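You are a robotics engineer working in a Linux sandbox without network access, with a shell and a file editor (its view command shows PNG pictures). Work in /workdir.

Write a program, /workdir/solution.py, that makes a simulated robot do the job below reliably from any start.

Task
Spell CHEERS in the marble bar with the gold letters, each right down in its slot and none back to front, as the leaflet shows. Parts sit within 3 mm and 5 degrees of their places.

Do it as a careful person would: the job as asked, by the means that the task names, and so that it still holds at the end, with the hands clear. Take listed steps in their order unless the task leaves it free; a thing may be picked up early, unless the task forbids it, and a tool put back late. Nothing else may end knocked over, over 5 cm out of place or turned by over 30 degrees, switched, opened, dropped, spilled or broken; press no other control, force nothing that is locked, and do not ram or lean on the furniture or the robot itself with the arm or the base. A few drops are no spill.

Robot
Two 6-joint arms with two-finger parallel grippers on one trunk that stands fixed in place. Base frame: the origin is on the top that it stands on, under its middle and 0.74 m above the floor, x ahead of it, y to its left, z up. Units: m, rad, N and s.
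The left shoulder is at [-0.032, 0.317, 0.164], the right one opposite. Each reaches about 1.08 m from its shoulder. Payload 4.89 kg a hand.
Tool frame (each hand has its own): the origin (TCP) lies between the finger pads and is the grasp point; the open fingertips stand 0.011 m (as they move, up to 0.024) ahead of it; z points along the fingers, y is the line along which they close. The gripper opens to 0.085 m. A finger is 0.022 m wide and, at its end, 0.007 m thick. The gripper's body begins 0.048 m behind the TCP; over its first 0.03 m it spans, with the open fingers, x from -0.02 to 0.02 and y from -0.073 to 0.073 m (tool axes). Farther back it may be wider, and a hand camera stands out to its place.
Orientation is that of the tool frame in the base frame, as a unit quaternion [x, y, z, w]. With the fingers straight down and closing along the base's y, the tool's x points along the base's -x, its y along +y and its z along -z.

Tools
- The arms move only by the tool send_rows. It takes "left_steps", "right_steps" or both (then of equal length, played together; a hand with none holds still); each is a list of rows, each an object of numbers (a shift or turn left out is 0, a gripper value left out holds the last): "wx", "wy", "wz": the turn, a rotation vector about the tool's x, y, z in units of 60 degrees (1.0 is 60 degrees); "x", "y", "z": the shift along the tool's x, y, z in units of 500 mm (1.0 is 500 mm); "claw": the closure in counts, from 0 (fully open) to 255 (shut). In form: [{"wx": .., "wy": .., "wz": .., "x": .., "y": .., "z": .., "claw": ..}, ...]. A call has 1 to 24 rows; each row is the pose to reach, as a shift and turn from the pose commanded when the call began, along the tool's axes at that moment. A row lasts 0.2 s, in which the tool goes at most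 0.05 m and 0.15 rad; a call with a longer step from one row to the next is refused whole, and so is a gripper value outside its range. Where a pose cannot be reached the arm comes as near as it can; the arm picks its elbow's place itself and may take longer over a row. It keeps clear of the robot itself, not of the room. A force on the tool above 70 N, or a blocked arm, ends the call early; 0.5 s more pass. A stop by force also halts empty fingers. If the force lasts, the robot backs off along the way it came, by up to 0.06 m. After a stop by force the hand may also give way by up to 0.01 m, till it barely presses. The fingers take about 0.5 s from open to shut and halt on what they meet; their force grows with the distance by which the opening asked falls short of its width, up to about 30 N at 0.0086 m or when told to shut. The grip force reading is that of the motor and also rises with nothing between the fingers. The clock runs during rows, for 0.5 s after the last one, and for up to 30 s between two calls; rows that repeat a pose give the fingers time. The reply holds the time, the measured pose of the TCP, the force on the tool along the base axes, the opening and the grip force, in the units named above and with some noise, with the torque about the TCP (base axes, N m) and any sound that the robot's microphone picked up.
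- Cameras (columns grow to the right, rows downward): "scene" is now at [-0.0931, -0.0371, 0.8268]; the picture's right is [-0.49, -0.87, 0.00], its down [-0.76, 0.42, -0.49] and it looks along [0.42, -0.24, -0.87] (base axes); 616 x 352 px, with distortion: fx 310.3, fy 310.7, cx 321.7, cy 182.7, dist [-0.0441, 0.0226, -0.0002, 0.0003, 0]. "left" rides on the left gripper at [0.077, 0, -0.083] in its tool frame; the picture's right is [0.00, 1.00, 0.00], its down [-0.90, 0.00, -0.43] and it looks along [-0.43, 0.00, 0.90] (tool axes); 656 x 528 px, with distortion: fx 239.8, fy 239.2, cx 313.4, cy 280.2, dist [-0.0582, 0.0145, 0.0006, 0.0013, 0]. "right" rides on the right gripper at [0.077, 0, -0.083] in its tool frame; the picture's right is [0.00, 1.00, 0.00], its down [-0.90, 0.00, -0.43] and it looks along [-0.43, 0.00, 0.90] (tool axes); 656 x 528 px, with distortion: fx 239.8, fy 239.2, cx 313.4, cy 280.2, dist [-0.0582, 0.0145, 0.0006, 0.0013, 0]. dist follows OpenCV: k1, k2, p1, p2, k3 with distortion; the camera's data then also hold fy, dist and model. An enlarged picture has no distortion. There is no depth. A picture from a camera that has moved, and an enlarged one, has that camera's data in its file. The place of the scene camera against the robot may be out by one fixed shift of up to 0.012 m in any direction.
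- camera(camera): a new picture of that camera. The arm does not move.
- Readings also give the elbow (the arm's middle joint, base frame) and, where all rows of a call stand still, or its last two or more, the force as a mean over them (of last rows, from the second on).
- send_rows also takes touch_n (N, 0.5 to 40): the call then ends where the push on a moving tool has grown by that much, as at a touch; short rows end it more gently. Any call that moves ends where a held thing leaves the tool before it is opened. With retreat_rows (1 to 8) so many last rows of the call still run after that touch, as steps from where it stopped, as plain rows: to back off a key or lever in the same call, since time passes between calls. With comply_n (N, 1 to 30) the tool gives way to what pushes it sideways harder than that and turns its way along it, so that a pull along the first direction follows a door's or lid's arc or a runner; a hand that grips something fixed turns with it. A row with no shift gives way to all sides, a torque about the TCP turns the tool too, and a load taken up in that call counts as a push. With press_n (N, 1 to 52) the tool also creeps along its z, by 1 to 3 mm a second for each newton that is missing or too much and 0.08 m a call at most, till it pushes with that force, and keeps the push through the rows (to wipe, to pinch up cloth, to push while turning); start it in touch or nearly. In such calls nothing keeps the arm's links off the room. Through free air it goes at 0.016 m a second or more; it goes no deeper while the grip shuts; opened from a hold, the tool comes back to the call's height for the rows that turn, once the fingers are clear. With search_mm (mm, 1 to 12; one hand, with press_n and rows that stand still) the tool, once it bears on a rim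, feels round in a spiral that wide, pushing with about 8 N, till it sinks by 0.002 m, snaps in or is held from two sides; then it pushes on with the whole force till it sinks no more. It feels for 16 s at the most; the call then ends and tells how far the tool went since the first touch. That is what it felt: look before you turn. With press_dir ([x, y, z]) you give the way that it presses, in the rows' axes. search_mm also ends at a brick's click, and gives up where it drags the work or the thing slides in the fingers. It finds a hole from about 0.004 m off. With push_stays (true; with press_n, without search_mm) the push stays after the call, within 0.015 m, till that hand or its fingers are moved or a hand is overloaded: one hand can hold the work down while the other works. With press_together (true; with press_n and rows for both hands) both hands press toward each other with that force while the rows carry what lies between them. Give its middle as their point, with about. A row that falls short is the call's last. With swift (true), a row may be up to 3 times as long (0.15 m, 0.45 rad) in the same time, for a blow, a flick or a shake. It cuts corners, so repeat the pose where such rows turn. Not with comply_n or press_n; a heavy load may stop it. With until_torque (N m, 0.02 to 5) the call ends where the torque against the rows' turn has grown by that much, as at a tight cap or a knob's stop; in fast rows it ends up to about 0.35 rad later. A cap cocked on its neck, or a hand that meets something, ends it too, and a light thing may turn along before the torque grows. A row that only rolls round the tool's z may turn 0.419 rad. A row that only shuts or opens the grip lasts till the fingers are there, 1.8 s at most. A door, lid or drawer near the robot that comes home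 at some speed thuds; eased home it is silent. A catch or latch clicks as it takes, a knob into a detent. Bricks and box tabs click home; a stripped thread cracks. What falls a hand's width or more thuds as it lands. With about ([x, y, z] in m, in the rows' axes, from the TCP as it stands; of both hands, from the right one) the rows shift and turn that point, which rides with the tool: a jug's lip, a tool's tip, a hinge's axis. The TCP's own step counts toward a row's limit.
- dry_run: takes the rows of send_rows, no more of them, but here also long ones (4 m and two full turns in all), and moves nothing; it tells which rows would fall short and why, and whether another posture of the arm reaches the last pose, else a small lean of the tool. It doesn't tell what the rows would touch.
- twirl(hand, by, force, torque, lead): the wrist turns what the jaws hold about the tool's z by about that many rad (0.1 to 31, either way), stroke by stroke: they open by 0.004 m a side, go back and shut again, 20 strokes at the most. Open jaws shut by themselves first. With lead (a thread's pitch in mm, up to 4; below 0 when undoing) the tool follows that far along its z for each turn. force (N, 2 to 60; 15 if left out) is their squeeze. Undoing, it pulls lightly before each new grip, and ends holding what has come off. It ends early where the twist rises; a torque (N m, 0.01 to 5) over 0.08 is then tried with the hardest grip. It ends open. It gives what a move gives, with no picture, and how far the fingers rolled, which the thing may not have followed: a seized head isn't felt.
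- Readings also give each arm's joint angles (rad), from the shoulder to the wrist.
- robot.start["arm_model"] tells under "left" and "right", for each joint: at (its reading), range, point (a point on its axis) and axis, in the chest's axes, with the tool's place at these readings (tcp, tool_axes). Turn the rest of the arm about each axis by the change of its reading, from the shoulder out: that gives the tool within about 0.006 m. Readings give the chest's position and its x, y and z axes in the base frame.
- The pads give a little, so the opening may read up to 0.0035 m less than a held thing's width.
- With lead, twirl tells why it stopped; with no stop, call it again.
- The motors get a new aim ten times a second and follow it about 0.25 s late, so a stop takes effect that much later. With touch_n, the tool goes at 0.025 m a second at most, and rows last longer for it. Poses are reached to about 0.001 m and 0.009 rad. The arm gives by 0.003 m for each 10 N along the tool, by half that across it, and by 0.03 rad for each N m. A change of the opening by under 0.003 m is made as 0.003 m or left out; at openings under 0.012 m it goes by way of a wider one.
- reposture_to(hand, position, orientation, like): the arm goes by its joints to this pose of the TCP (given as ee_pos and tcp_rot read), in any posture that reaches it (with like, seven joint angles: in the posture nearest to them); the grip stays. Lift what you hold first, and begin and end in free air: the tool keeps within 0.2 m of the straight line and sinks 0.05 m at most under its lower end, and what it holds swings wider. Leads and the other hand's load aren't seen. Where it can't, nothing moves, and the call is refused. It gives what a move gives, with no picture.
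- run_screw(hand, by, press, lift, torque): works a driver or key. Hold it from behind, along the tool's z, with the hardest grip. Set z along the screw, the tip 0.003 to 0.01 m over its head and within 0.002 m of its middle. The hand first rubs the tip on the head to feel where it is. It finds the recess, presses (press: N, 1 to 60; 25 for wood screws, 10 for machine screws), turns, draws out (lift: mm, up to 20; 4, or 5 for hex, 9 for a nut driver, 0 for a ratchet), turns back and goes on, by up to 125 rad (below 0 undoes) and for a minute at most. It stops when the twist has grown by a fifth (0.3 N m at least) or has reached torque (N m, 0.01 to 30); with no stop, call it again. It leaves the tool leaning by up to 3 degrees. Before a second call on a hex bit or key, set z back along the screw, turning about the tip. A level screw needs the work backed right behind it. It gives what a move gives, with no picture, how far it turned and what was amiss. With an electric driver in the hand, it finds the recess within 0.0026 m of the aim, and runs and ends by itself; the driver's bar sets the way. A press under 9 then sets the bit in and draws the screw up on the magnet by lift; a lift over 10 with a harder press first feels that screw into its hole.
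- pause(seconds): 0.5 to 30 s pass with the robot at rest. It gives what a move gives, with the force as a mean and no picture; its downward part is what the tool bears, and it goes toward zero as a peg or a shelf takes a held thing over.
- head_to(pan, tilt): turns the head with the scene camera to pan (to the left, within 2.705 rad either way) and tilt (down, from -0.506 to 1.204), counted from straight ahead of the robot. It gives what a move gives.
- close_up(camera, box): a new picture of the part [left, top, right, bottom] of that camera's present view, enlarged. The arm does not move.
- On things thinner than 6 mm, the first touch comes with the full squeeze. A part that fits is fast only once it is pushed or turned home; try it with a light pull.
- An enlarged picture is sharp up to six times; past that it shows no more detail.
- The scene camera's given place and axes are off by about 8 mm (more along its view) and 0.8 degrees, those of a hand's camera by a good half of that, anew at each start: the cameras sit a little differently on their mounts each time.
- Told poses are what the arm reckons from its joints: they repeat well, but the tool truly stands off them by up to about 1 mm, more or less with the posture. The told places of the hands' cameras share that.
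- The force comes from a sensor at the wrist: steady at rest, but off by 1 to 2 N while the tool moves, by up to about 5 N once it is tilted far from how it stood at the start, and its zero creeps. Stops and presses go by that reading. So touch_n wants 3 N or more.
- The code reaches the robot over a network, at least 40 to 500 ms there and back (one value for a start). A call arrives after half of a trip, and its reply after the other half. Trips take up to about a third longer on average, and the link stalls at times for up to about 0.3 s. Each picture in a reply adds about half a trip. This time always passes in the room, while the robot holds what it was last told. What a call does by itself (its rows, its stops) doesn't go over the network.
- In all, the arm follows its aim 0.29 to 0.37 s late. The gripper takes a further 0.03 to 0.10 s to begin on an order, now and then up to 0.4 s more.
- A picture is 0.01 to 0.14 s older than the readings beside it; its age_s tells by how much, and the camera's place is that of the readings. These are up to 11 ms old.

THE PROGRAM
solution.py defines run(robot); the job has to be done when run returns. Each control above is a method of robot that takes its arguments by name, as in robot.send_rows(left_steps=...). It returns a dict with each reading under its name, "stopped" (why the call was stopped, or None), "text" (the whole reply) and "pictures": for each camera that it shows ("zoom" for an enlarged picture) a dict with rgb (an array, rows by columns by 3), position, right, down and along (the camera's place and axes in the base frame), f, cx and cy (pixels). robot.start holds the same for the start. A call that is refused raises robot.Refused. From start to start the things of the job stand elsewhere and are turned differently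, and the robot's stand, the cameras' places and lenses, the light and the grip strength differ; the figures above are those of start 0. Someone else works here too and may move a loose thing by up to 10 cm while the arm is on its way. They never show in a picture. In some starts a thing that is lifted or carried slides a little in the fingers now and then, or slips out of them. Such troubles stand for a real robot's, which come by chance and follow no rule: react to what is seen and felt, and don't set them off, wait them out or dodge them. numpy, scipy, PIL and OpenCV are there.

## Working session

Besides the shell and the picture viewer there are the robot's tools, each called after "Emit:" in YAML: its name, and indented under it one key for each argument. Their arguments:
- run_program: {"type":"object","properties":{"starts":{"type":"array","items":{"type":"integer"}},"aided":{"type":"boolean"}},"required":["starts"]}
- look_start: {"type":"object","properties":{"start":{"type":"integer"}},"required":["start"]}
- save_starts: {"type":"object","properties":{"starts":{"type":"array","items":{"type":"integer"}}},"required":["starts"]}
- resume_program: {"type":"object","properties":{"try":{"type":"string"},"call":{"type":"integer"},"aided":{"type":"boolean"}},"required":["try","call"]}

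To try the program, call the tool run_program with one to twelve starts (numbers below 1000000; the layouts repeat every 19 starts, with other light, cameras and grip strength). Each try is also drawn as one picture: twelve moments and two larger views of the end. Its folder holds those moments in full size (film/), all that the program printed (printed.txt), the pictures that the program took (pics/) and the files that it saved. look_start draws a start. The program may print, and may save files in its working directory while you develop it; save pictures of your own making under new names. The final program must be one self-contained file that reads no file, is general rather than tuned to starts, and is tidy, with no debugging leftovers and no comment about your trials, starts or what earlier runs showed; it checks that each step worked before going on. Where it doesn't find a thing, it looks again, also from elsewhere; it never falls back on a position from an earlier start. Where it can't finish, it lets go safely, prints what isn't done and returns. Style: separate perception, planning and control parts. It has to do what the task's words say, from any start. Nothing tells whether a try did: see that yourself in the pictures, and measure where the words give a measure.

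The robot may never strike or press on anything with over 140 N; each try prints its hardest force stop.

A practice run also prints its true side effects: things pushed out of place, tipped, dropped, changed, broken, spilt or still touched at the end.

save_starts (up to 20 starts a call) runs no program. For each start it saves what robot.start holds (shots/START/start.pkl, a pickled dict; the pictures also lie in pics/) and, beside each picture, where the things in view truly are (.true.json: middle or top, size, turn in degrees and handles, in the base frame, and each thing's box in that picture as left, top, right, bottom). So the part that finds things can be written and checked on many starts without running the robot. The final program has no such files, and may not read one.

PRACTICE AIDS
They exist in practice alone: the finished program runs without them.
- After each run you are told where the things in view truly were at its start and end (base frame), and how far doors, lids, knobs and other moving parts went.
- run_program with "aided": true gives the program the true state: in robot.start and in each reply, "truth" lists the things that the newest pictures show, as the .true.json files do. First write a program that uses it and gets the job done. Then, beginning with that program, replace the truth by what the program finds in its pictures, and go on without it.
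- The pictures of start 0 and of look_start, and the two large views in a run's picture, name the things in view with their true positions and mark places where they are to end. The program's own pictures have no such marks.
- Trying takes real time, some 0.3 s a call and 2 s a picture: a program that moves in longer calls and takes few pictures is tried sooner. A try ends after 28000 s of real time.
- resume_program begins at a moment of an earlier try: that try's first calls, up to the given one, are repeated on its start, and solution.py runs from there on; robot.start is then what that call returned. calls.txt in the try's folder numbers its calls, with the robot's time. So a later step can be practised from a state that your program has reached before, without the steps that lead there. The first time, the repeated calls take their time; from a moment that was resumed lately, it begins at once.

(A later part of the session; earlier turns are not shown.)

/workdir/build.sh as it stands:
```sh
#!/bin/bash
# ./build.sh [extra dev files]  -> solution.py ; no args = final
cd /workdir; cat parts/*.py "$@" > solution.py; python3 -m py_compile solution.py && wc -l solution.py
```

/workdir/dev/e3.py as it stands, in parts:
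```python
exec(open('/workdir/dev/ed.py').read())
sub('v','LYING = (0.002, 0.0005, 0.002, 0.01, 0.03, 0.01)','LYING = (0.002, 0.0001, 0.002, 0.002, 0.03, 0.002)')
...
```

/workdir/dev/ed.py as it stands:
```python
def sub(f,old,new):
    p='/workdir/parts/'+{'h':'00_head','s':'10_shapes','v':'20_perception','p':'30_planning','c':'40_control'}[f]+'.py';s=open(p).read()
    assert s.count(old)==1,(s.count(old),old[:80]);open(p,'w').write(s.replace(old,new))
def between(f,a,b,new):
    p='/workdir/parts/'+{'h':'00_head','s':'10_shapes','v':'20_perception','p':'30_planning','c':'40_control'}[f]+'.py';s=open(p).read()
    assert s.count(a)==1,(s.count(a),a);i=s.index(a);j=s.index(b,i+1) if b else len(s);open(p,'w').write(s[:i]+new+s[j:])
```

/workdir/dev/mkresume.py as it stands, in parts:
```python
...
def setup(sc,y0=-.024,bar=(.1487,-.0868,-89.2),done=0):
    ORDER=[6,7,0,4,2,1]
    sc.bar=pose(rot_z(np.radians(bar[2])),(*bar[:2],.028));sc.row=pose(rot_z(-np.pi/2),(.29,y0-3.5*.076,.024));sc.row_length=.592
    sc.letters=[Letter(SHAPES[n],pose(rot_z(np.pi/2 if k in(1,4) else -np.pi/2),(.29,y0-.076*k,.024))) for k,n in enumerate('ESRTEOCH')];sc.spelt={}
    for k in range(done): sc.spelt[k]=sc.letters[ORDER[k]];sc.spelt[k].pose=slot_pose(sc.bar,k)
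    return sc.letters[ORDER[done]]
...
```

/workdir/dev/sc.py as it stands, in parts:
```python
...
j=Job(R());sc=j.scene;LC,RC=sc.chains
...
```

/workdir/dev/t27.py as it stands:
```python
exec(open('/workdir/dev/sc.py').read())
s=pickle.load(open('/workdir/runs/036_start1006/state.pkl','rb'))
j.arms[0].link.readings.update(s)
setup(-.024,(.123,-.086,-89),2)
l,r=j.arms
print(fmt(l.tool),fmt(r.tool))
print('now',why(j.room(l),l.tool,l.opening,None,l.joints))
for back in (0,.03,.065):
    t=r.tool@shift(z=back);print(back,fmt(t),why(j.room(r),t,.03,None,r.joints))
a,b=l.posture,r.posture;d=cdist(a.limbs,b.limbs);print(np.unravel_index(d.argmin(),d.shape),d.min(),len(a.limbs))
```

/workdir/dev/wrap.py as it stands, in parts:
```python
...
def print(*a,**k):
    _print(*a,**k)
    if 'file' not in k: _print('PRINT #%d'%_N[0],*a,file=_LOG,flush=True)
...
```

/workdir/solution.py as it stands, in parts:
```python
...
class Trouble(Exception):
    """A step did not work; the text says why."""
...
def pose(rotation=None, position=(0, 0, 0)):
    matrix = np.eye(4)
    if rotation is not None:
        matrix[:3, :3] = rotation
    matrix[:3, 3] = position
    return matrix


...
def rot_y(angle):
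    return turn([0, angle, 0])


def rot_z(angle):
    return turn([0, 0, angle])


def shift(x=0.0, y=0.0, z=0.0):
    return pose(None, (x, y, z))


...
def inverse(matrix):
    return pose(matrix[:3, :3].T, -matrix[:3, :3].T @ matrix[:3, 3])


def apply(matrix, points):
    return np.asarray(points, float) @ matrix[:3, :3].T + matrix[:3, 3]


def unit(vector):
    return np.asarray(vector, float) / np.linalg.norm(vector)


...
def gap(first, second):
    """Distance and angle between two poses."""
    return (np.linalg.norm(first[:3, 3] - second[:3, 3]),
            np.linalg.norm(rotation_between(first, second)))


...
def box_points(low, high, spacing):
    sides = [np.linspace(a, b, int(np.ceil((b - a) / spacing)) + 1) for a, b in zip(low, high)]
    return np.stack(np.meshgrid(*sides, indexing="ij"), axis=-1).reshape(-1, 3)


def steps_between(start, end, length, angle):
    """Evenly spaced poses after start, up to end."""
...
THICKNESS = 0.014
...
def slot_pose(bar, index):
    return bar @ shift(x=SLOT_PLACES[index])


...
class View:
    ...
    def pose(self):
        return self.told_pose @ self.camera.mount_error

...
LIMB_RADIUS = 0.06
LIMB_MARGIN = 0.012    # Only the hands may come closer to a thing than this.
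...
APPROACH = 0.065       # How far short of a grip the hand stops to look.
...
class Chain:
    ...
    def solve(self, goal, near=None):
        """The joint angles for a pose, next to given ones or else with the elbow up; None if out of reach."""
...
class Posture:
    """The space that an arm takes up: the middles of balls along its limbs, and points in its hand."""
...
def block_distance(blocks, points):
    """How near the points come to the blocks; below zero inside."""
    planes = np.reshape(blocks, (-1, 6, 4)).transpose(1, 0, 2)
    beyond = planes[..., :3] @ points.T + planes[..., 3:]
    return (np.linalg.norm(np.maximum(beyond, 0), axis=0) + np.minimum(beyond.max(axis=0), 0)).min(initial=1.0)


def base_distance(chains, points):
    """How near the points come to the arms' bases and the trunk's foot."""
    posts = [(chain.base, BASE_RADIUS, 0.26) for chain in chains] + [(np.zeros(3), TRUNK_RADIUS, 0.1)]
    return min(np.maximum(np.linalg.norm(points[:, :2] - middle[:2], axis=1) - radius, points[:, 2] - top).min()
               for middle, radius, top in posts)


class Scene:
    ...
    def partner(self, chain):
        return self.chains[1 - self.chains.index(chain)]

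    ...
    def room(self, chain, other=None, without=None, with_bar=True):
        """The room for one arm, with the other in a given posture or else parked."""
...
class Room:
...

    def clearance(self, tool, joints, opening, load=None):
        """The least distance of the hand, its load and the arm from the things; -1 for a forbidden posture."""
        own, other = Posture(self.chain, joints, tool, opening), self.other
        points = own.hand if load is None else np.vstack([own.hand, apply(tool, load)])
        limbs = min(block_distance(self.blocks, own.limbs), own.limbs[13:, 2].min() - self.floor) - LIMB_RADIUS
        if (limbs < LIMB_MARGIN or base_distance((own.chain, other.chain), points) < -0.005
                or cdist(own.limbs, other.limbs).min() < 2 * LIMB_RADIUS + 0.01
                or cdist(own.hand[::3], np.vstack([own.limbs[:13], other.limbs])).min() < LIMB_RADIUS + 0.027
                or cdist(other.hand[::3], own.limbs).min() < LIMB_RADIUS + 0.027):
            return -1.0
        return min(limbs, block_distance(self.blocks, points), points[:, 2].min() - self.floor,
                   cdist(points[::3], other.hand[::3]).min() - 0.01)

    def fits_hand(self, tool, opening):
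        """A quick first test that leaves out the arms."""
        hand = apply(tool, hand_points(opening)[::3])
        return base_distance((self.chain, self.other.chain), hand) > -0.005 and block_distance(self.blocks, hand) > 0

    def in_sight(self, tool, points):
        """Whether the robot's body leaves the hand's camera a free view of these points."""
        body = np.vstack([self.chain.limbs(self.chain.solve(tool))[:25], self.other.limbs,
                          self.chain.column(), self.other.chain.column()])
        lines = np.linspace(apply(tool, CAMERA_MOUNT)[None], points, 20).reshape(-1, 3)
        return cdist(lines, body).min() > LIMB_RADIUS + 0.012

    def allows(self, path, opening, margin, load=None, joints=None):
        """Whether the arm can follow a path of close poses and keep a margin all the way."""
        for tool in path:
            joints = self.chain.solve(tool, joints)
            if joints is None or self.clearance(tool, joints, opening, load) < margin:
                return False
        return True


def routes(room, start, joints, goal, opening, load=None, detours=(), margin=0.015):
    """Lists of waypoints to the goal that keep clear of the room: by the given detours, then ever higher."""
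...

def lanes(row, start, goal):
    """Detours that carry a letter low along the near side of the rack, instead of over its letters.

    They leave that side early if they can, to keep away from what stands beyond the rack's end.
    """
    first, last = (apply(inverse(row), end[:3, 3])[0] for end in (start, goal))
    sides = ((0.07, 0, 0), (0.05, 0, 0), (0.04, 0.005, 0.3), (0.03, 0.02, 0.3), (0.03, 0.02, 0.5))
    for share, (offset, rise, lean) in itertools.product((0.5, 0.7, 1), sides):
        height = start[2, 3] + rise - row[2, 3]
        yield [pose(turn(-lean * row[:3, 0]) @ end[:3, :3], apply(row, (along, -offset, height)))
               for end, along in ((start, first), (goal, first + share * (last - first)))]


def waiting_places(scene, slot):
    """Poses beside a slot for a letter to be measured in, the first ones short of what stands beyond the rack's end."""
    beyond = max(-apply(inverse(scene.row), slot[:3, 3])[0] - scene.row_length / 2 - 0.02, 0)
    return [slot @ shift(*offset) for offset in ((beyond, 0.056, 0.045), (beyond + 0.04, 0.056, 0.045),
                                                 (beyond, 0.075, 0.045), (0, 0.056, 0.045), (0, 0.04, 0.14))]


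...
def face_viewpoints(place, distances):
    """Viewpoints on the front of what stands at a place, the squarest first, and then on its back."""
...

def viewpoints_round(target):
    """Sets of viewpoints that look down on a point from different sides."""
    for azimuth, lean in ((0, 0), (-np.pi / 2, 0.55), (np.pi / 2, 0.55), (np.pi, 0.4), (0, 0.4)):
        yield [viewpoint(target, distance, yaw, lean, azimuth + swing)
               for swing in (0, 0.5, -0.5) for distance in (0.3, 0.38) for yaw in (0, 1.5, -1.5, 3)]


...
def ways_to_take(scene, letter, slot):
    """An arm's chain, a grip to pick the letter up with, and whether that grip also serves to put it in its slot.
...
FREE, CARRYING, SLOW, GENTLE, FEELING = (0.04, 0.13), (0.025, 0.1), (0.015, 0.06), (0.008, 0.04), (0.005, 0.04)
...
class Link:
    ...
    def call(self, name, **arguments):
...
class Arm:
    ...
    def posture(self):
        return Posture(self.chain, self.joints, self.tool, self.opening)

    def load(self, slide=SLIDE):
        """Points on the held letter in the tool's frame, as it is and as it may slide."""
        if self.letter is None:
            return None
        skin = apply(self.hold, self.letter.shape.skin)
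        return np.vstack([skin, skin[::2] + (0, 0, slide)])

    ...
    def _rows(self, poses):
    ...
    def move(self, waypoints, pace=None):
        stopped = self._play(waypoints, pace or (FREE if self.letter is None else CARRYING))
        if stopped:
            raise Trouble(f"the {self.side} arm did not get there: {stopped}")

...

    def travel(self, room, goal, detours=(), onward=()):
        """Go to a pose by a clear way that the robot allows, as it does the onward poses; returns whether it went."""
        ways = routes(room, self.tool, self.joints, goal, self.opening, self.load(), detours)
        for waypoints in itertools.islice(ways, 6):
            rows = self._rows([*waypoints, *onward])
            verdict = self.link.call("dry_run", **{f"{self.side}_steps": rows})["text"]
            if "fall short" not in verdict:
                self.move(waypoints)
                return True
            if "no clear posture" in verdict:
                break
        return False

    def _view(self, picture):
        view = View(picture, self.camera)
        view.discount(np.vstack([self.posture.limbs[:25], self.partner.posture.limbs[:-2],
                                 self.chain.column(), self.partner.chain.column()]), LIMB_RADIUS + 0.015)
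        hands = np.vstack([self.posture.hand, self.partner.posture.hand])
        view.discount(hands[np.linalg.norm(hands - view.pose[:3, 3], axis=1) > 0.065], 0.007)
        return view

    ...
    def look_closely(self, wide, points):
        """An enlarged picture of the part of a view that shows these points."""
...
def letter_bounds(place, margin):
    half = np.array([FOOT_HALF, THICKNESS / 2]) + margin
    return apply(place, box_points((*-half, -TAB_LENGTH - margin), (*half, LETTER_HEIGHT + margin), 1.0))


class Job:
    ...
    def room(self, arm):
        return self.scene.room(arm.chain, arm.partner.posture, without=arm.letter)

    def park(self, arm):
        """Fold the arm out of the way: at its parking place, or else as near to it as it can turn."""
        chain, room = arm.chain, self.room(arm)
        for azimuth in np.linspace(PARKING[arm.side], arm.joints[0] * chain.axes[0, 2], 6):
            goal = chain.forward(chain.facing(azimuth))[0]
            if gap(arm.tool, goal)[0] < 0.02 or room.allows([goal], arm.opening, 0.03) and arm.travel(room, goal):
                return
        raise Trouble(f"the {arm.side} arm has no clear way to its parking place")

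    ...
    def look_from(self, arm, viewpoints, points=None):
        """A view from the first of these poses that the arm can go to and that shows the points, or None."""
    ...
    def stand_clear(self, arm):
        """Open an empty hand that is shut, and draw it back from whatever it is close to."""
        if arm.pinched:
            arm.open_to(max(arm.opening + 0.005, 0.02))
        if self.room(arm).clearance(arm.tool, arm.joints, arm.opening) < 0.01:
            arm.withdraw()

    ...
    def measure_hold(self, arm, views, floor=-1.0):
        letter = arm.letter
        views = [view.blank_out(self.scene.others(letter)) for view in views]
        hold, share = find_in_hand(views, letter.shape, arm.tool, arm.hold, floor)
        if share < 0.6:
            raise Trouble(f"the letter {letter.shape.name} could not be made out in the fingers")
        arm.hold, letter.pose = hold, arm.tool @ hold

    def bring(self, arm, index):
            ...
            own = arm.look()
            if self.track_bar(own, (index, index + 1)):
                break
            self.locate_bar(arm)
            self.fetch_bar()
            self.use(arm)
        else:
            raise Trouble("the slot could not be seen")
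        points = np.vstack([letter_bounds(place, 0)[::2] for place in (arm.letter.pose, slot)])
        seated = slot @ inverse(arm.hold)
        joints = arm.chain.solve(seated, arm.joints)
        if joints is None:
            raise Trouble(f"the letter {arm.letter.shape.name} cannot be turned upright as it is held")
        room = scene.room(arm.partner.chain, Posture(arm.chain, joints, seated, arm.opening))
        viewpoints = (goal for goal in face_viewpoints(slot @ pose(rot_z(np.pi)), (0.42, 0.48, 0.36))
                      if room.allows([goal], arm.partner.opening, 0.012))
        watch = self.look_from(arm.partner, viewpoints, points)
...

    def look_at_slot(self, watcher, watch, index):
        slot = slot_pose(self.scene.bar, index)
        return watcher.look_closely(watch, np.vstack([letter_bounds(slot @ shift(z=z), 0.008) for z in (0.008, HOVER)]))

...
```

View /workdir/m1.png

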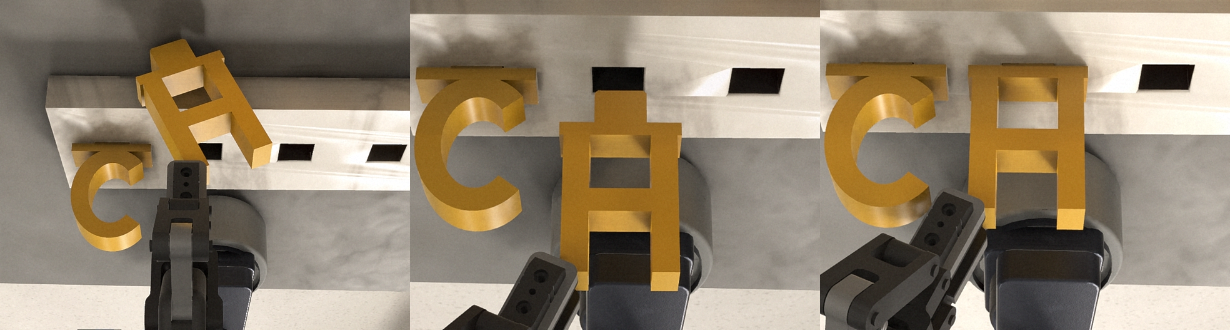

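```bash
cd /workdir && python3 - <<'E'
exec(open('/workdir/dev/ed.py').read())
p,c,v='pcv'
between(p,"    def clearance(self, tool, joints, opening, load=None):","    def fits_hand",'''    def clearance(self, tool, joints, opening, load=None, strict=True):
        """The least distance of the hand, its load and the arm from the things; if strict, -1 for a cramped posture."""
        own = Posture(self.chain, joints, tool, opening)
        points = own.hand if load is None else np.vstack([own.hand, apply(tool, load)])
        limbs = min(block_distance(self.blocks, own.limbs), own.limbs[13:, 2].min() - self.floor) - LIMB_RADIUS
        if strict and (limbs < LIMB_MARGIN or self._near_body(own, points)):
            return -1.0
        return min(limbs, block_distance(self.blocks, points), points[:, 2].min() - self.floor,
                   cdist(points[::3], self.other.hand[::3]).min() - 0.01)

    def _near_body(self, own, points):
        other = self.other
        return (base_distance((own.chain, other.chain), points) < -0.005
                or cdist(own.limbs, other.limbs).min() < 2 * LIMB_RADIUS + 0.01
                or cdist(own.hand[::3], np.vstack([own.limbs[:13], other.limbs])).min() < LIMB_RADIUS + 0.027
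                or cdist(other.hand[::3], own.limbs).min() < LIMB_RADIUS + 0.027)

''')
sub(p,"def allows(self, path, opening, margin, load=None, joints=None):","def allows(self, path, opening, margin, load=None, joints=None, strict=True):")
sub(p,"self.clearance(tool, joints, opening, load) < margin:","self.clearance(tool, joints, opening, load, strict) < margin:")
sub(p,'''def lanes(row, start, goal):''','''def ways_out(room, start, joints, opening, load):
    """The ends of short, straight moves that take an arm out of a cramped posture, the upward ones first."""
    margin = np.clip(room.clearance(start, joints, opening, load, strict=False) - 0.001, 0, 0.01)
    directions = sorted((unit(way) for way in box_points((-1, -1, -1), (1, 1, 1), 1) if way.any()),
                        key=lambda way: -way[2])
    for length, direction in itertools.product((0.04, 0.08, 0.14), directions):
        goal = shift(*length * direction) @ start
        if (room.allows([goal], opening, 0.015, load, joints)
                and room.allows(steps_between(start, goal, 0.01, 1), opening, margin, load, joints, strict=False)):
            yield goal


def lanes(row, start, goal):''')
sub(p,'''def viewpoints_round(target):''','''def watching_poses(scene, chain, joints, slot, hold, opening):
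    """Viewpoints on a slot for the other hand, which leave this arm room to put its letter in and to draw back."""
    rooms = []
    for tool in (slot @ inverse(hold) @ shift(z=-back) for back in (0, APPROACH)):
        angles = chain.solve(tool, joints)
        if angles is not None:
            rooms.append(scene.room(scene.partner(chain), Posture(chain, angles, tool, THICKNESS)))
    for goal in face_viewpoints(slot @ pose(rot_z(np.pi)), (0.42, 0.48, 0.36)):
        if all(room.allows([goal], opening, 0.012) for room in rooms):
            yield goal


def viewpoints_round(target):''')
between(c,"    def travel(self, room, goal, detours=(), onward=()):","    def _view(self, picture):",'''    def _verdict(self, waypoints):
        return self.link.call("dry_run", **{f"{self.side}_steps": self._rows(waypoints)})["text"]

    def travel(self, room, goal, detours=(), onward=()):
        """Go to a pose by a clear way that the robot allows, as it does the onward poses; returns whether it went."""
        ways = routes(room, self.tool, self.joints, goal, self.opening, self.load(), detours)
        for waypoints in itertools.islice(ways, 6):
            verdict = self._verdict([*waypoints, *onward])
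            if "fall short" not in verdict:
                self.move(waypoints)
                return True
            if "no clear posture" in verdict:
                break
        return False

    def make_room(self, room):
        """If the arm has got too close to the other one or to its own body, edge away."""
        if room.clearance(self.tool, self.joints, self.opening, self.load()) < 0:
            for goal in itertools.islice(ways_out(room, self.tool, self.joints, self.opening, self.load()), 15):
                if "fall short" not in self._verdict([goal]):
                    return self.move([goal], SLOW)

''')
sub(c,'''        chain, room = arm.chain, self.room(arm)
''','''        chain, room = arm.chain, self.room(arm)
        arm.make_room(room)
''')
sub(c,"clearance(arm.tool, arm.joints, arm.opening) < 0.01:","clearance(arm.tool, arm.joints, arm.opening, strict=False) < 0.01:")
between(c,"        points = np.vstack([letter_bounds(place, 0)[::2] for place in (arm.letter.pose, slot)])","    def look_at_slot",'''        watch, hold = self.watch_slot(arm, slot), arm.hold
        if watch is None:
            raise Trouble("the other hand cannot see the slot")
        self.measure_hold(arm, [arm.look_closely(own, letter_bounds(arm.letter.pose, 0.012)),
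                                arm.partner.look_closely(watch, letter_bounds(arm.letter.pose, 0.025))])
        if np.any(np.greater(gap(hold, arm.hold), (0.008, 0.08))):  # It has slid, so the arm needs other room.
            return self.watch_slot(arm, slot) or watch
        return watch

    def watch_slot(self, arm, slot):
        """The other hand's view of the held letter and its slot, or None."""
        points = np.vstack([letter_bounds(place, 0)[::2] for place in (arm.letter.pose, slot)])
        poses = watching_poses(self.scene, arm.chain, arm.joints, slot, arm.hold, arm.partner.opening)
        return self.look_from(arm.partner, poses, points)

''')
E
cat >> dev/t27.py <<'E'
for a in j.arms:
    t=time.time();w=list(itertools.islice(ways_out(j.room(a),a.tool,a.joints,a.opening,None),6));print(a.side,[((g-a.tool)[:3,3]*1000).round() for g in w],time.time()-t)
# watch choice, nominal and slid
for y0 in (-.024,-.074):
  for ix in range(6):
    L=setup(y0,(.124,-.086,-89),ix);slot=slot_pose(sc.bar,ix);ch,g,_=next(ways_to_take(sc,L,slot));out=[]
    for ang,dz in ((0,0),(.4,.02),(-.4,.02),(.7,.02),(-.7,.02)):
        hold=pose(rot_y(ang),(0,0,dz))@inverse(g.pose);goal=waiting_places(sc,slot)[0]@g.pose;q=ch.solve(goal);L.pose=goal@hold
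        pts=np.vstack([letter_bounds(p,0)[::2] for p in (L.pose,slot)]);r2=sc.room(LC,Posture(ch,q,goal,.014))
        v=next((v for v in watching_poses(sc,ch,q,slot,hold,.03) if r2.allows([v],.03,.012) and r2.in_sight(v,pts)),None)
        out.append('None' if v is None else '%.0f,%.0f,%.0f'%tuple(v[:3,3]*1000))
    print(y0,L.shape.name,out)
E
python3 dev/t27.py | tail -14; ./build.sh; awk 'length>120{print FILENAME": "FNR": "length}' solution.py
```

```text
left [array([-40.,   0.,   0.]), array([-57.,  57.,   0.]), array([-46.,  46., -46.]), array([-81.,  81., -81.]), array([-99.,   0., -99.])] 0.13893938064575195
right [array([ 23., -23.,  23.]), array([  0., -40.,   0.]), array([ 28., -28.,   0.]), array([40.,  0.,  0.]), array([ 23., -23., -23.]), array([  0., -57.,  57.])] 0.06403326988220215
-0.024 C ['323,83,348', '323,83,348', '258,157,309', '323,83,348', '-81,75,348']
-0.024 H ['325,17,348', '325,17,348', '336,66,335', '325,17,348', '-80,9,348']
-0.024 E ['326,-49,348', '326,-49,348', '326,-49,348', '326,-49,348', '362,12,388']
-0.024 E ['327,-115,348', '327,-115,348', '327,-115,348', '327,-115,348', '327,-115,348']
-0.024 R ['328,-181,348', '328,-181,348', '328,-181,348', '328,-181,348', '328,-181,348']
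-0.024 S ['284,-248,309', '284,-248,309', '322,-197,348', '284,-248,309', '284,-248,309']
-0.074 C ['323,83,348', '323,83,348', '323,83,348', '323,83,348', '-81,75,348']
-0.074 H ['325,17,348', '325,17,348', '336,66,335', '325,17,348', '-80,9,348']
-0.074 E ['326,-49,348', '326,-49,348', '326,-49,348', '326,-49,348', '362,12,388']
-0.074 E ['327,-115,348', '327,-115,348', '327,-115,348', '327,-115,348', '327,-115,348']
-0.074 R ['328,-181,348', '328,-181,348', '328,-181,348', '328,-181,348', '328,-181,348']
-0.074 S ['284,-248,309', '284,-248,309', '322,-197,348', '284,-248,309', '284,-248,309']
1944 solution.py
```

```bash
cd /workdir && ls && wc -l parts/*.py && cat build.sh && ls runs | tail -20
```

```text
__pycache__
build.sh
dev
m1.png
m2.png
parts
pics
runs
shots
solution.py
start0
truth.py
  127 parts/00_head.py
  133 parts/10_shapes.py
  431 parts/20_perception.py
  598 parts/30_planning.py
  655 parts/40_control.py
 1944 total
#!/bin/bash
# ./build.sh [extra dev files]  -> solution.py ; no args = final
cd /workdir; cat parts/*.py "$@" > solution.py; python3 -m py_compile solution.py && wc -l solution.py
033_start445
033_start446
033_start447
033_start448
033_start449
033_start450
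033_start451
034_start460
034_start469
035_start1000
035_start1001
035_start1002
035_start1003
035_start1004
035_start1005
035_start1006
035_start1007
035_start1008
035_start1009
036_start1006
```

```bash
cd /workdir && ls -la runs/036_start1006 && cat runs/036_start1006/printed.txt | tail -30; tail -5 runs/036_start1006/calls.txt; grep -c "DEV ONLY" solution.py; wc -l solution.py; ls -la solution.py parts
```

```text
total 1540
drwxr-xr-x   4 agent agent    4096 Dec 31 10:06 .
drwxr-xr-x 137 agent agent    4096 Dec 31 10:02 ..
-rw-r--r--   1 agent agent    3288 Jan  1  1970 calls.txt
drwxr-xr-x   2 agent agent    4096 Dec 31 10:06 film
-rw-r--r--   1 agent agent 1446203 Jan  1  1970 film.png
drwxr-xr-x   2 agent agent    4096 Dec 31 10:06 pics
-rw-r--r--   1 agent agent    1778 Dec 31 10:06 printed.txt
-rw-r--r--   1 agent agent   95858 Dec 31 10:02 solution.py
-rw-r--r--   1 agent agent    2810 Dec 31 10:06 state.pkl
left [0.3237, 0.0176, 0.3479] [0.503, 0.283, 0.0, 1.272, 0.782, 1.183, -2.766] [0.1601, 0.3571, 0.572]
right [0.1181, 0.0708, 0.1727] [1.255, 0.29, 0.0, 1.646, 1.527, 1.724, -0.316] [0.0911, -0.303, 0.5709]
left [1. 0. 0.] ['left hand would fall short: row 1 (row 1: the arm would meet the other arm; short by 0.03 m and 0.0 rad; no clear posture reaches the last pose from here; it does with th']
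left [0. 1. 0.] ['every row is in reach']
left [0. 0. 1.] ['left hand would fall short: row 1 (row 1: the arm would meet the other arm; short by 0.024 m and 0.0 rad; no clear posture reaches the last pose from here; it does with t']
left [-1. -0. -0.] ['every row is in reach']
left [-0. -1. -0.] ['left hand would fall short: row 1 (row 1: the arm would meet the other arm; short by 0.03 m and 0.0 rad; no clear posture reaches the last pose from here; it does with th']
left [-0. -0. -1.] ['left hand would fall short: row 1 (row 1: the arm would meet the other arm; short by 0.01 m and 0.0 rad; no clear posture reaches the last pose from here; it does with th']
right [1. 0. 0.] ['every row is in reach']
right [0. 1. 0.] ['right hand would fall short: row 1 (row 1: the arm would meet the other arm; short by 0.03 m and 0.0 rad; no clear posture reaches the last pose from here; it does with t']
right [0. 0. 1.] ['right hand would fall short: row 1 (row 1: the arm would meet the other arm; short by 0.03 m and 0.0 rad; no clear posture reaches the last pose from here; it does with t']
right [-1. -0. -0.] ['right hand would fall short: row 1 (row 1: the arm would meet the other arm; short by 0.03 m and 0.0 rad; no clear posture reaches the last pose from here; it does with t']
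right [-0. -1. -0.] ['every row is in reach']
right [-0. -0. -1.] ['every row is in reach']
160 308.1 s dry_run
161 308.6 s dry_run
162 309.0 s dry_run
163 309.5 s dry_run
164 309.9 s dry_run
0
1944 solution.py
-rw-r--r-- 1 agent agent 97155 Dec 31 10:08 solution.py

parts:
total 108
drwxr-xr-x 2 agent agent  4096 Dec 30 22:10 .
drwxr-xr-x 9 agent agent  4096 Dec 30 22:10 ..
-rw-r--r-- 1 agent agent  3340 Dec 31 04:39 00_head.py
-rw-r--r-- 1 agent agent  6129 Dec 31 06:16 10_shapes.py
-rw-r--r-- 1 agent agent 23174 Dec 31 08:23 20_perception.py
-rw-r--r-- 1 agent agent 32486 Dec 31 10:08 30_planning.py
-rw-r--r-- 1 agent agent 32026 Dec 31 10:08 40_control.py
```

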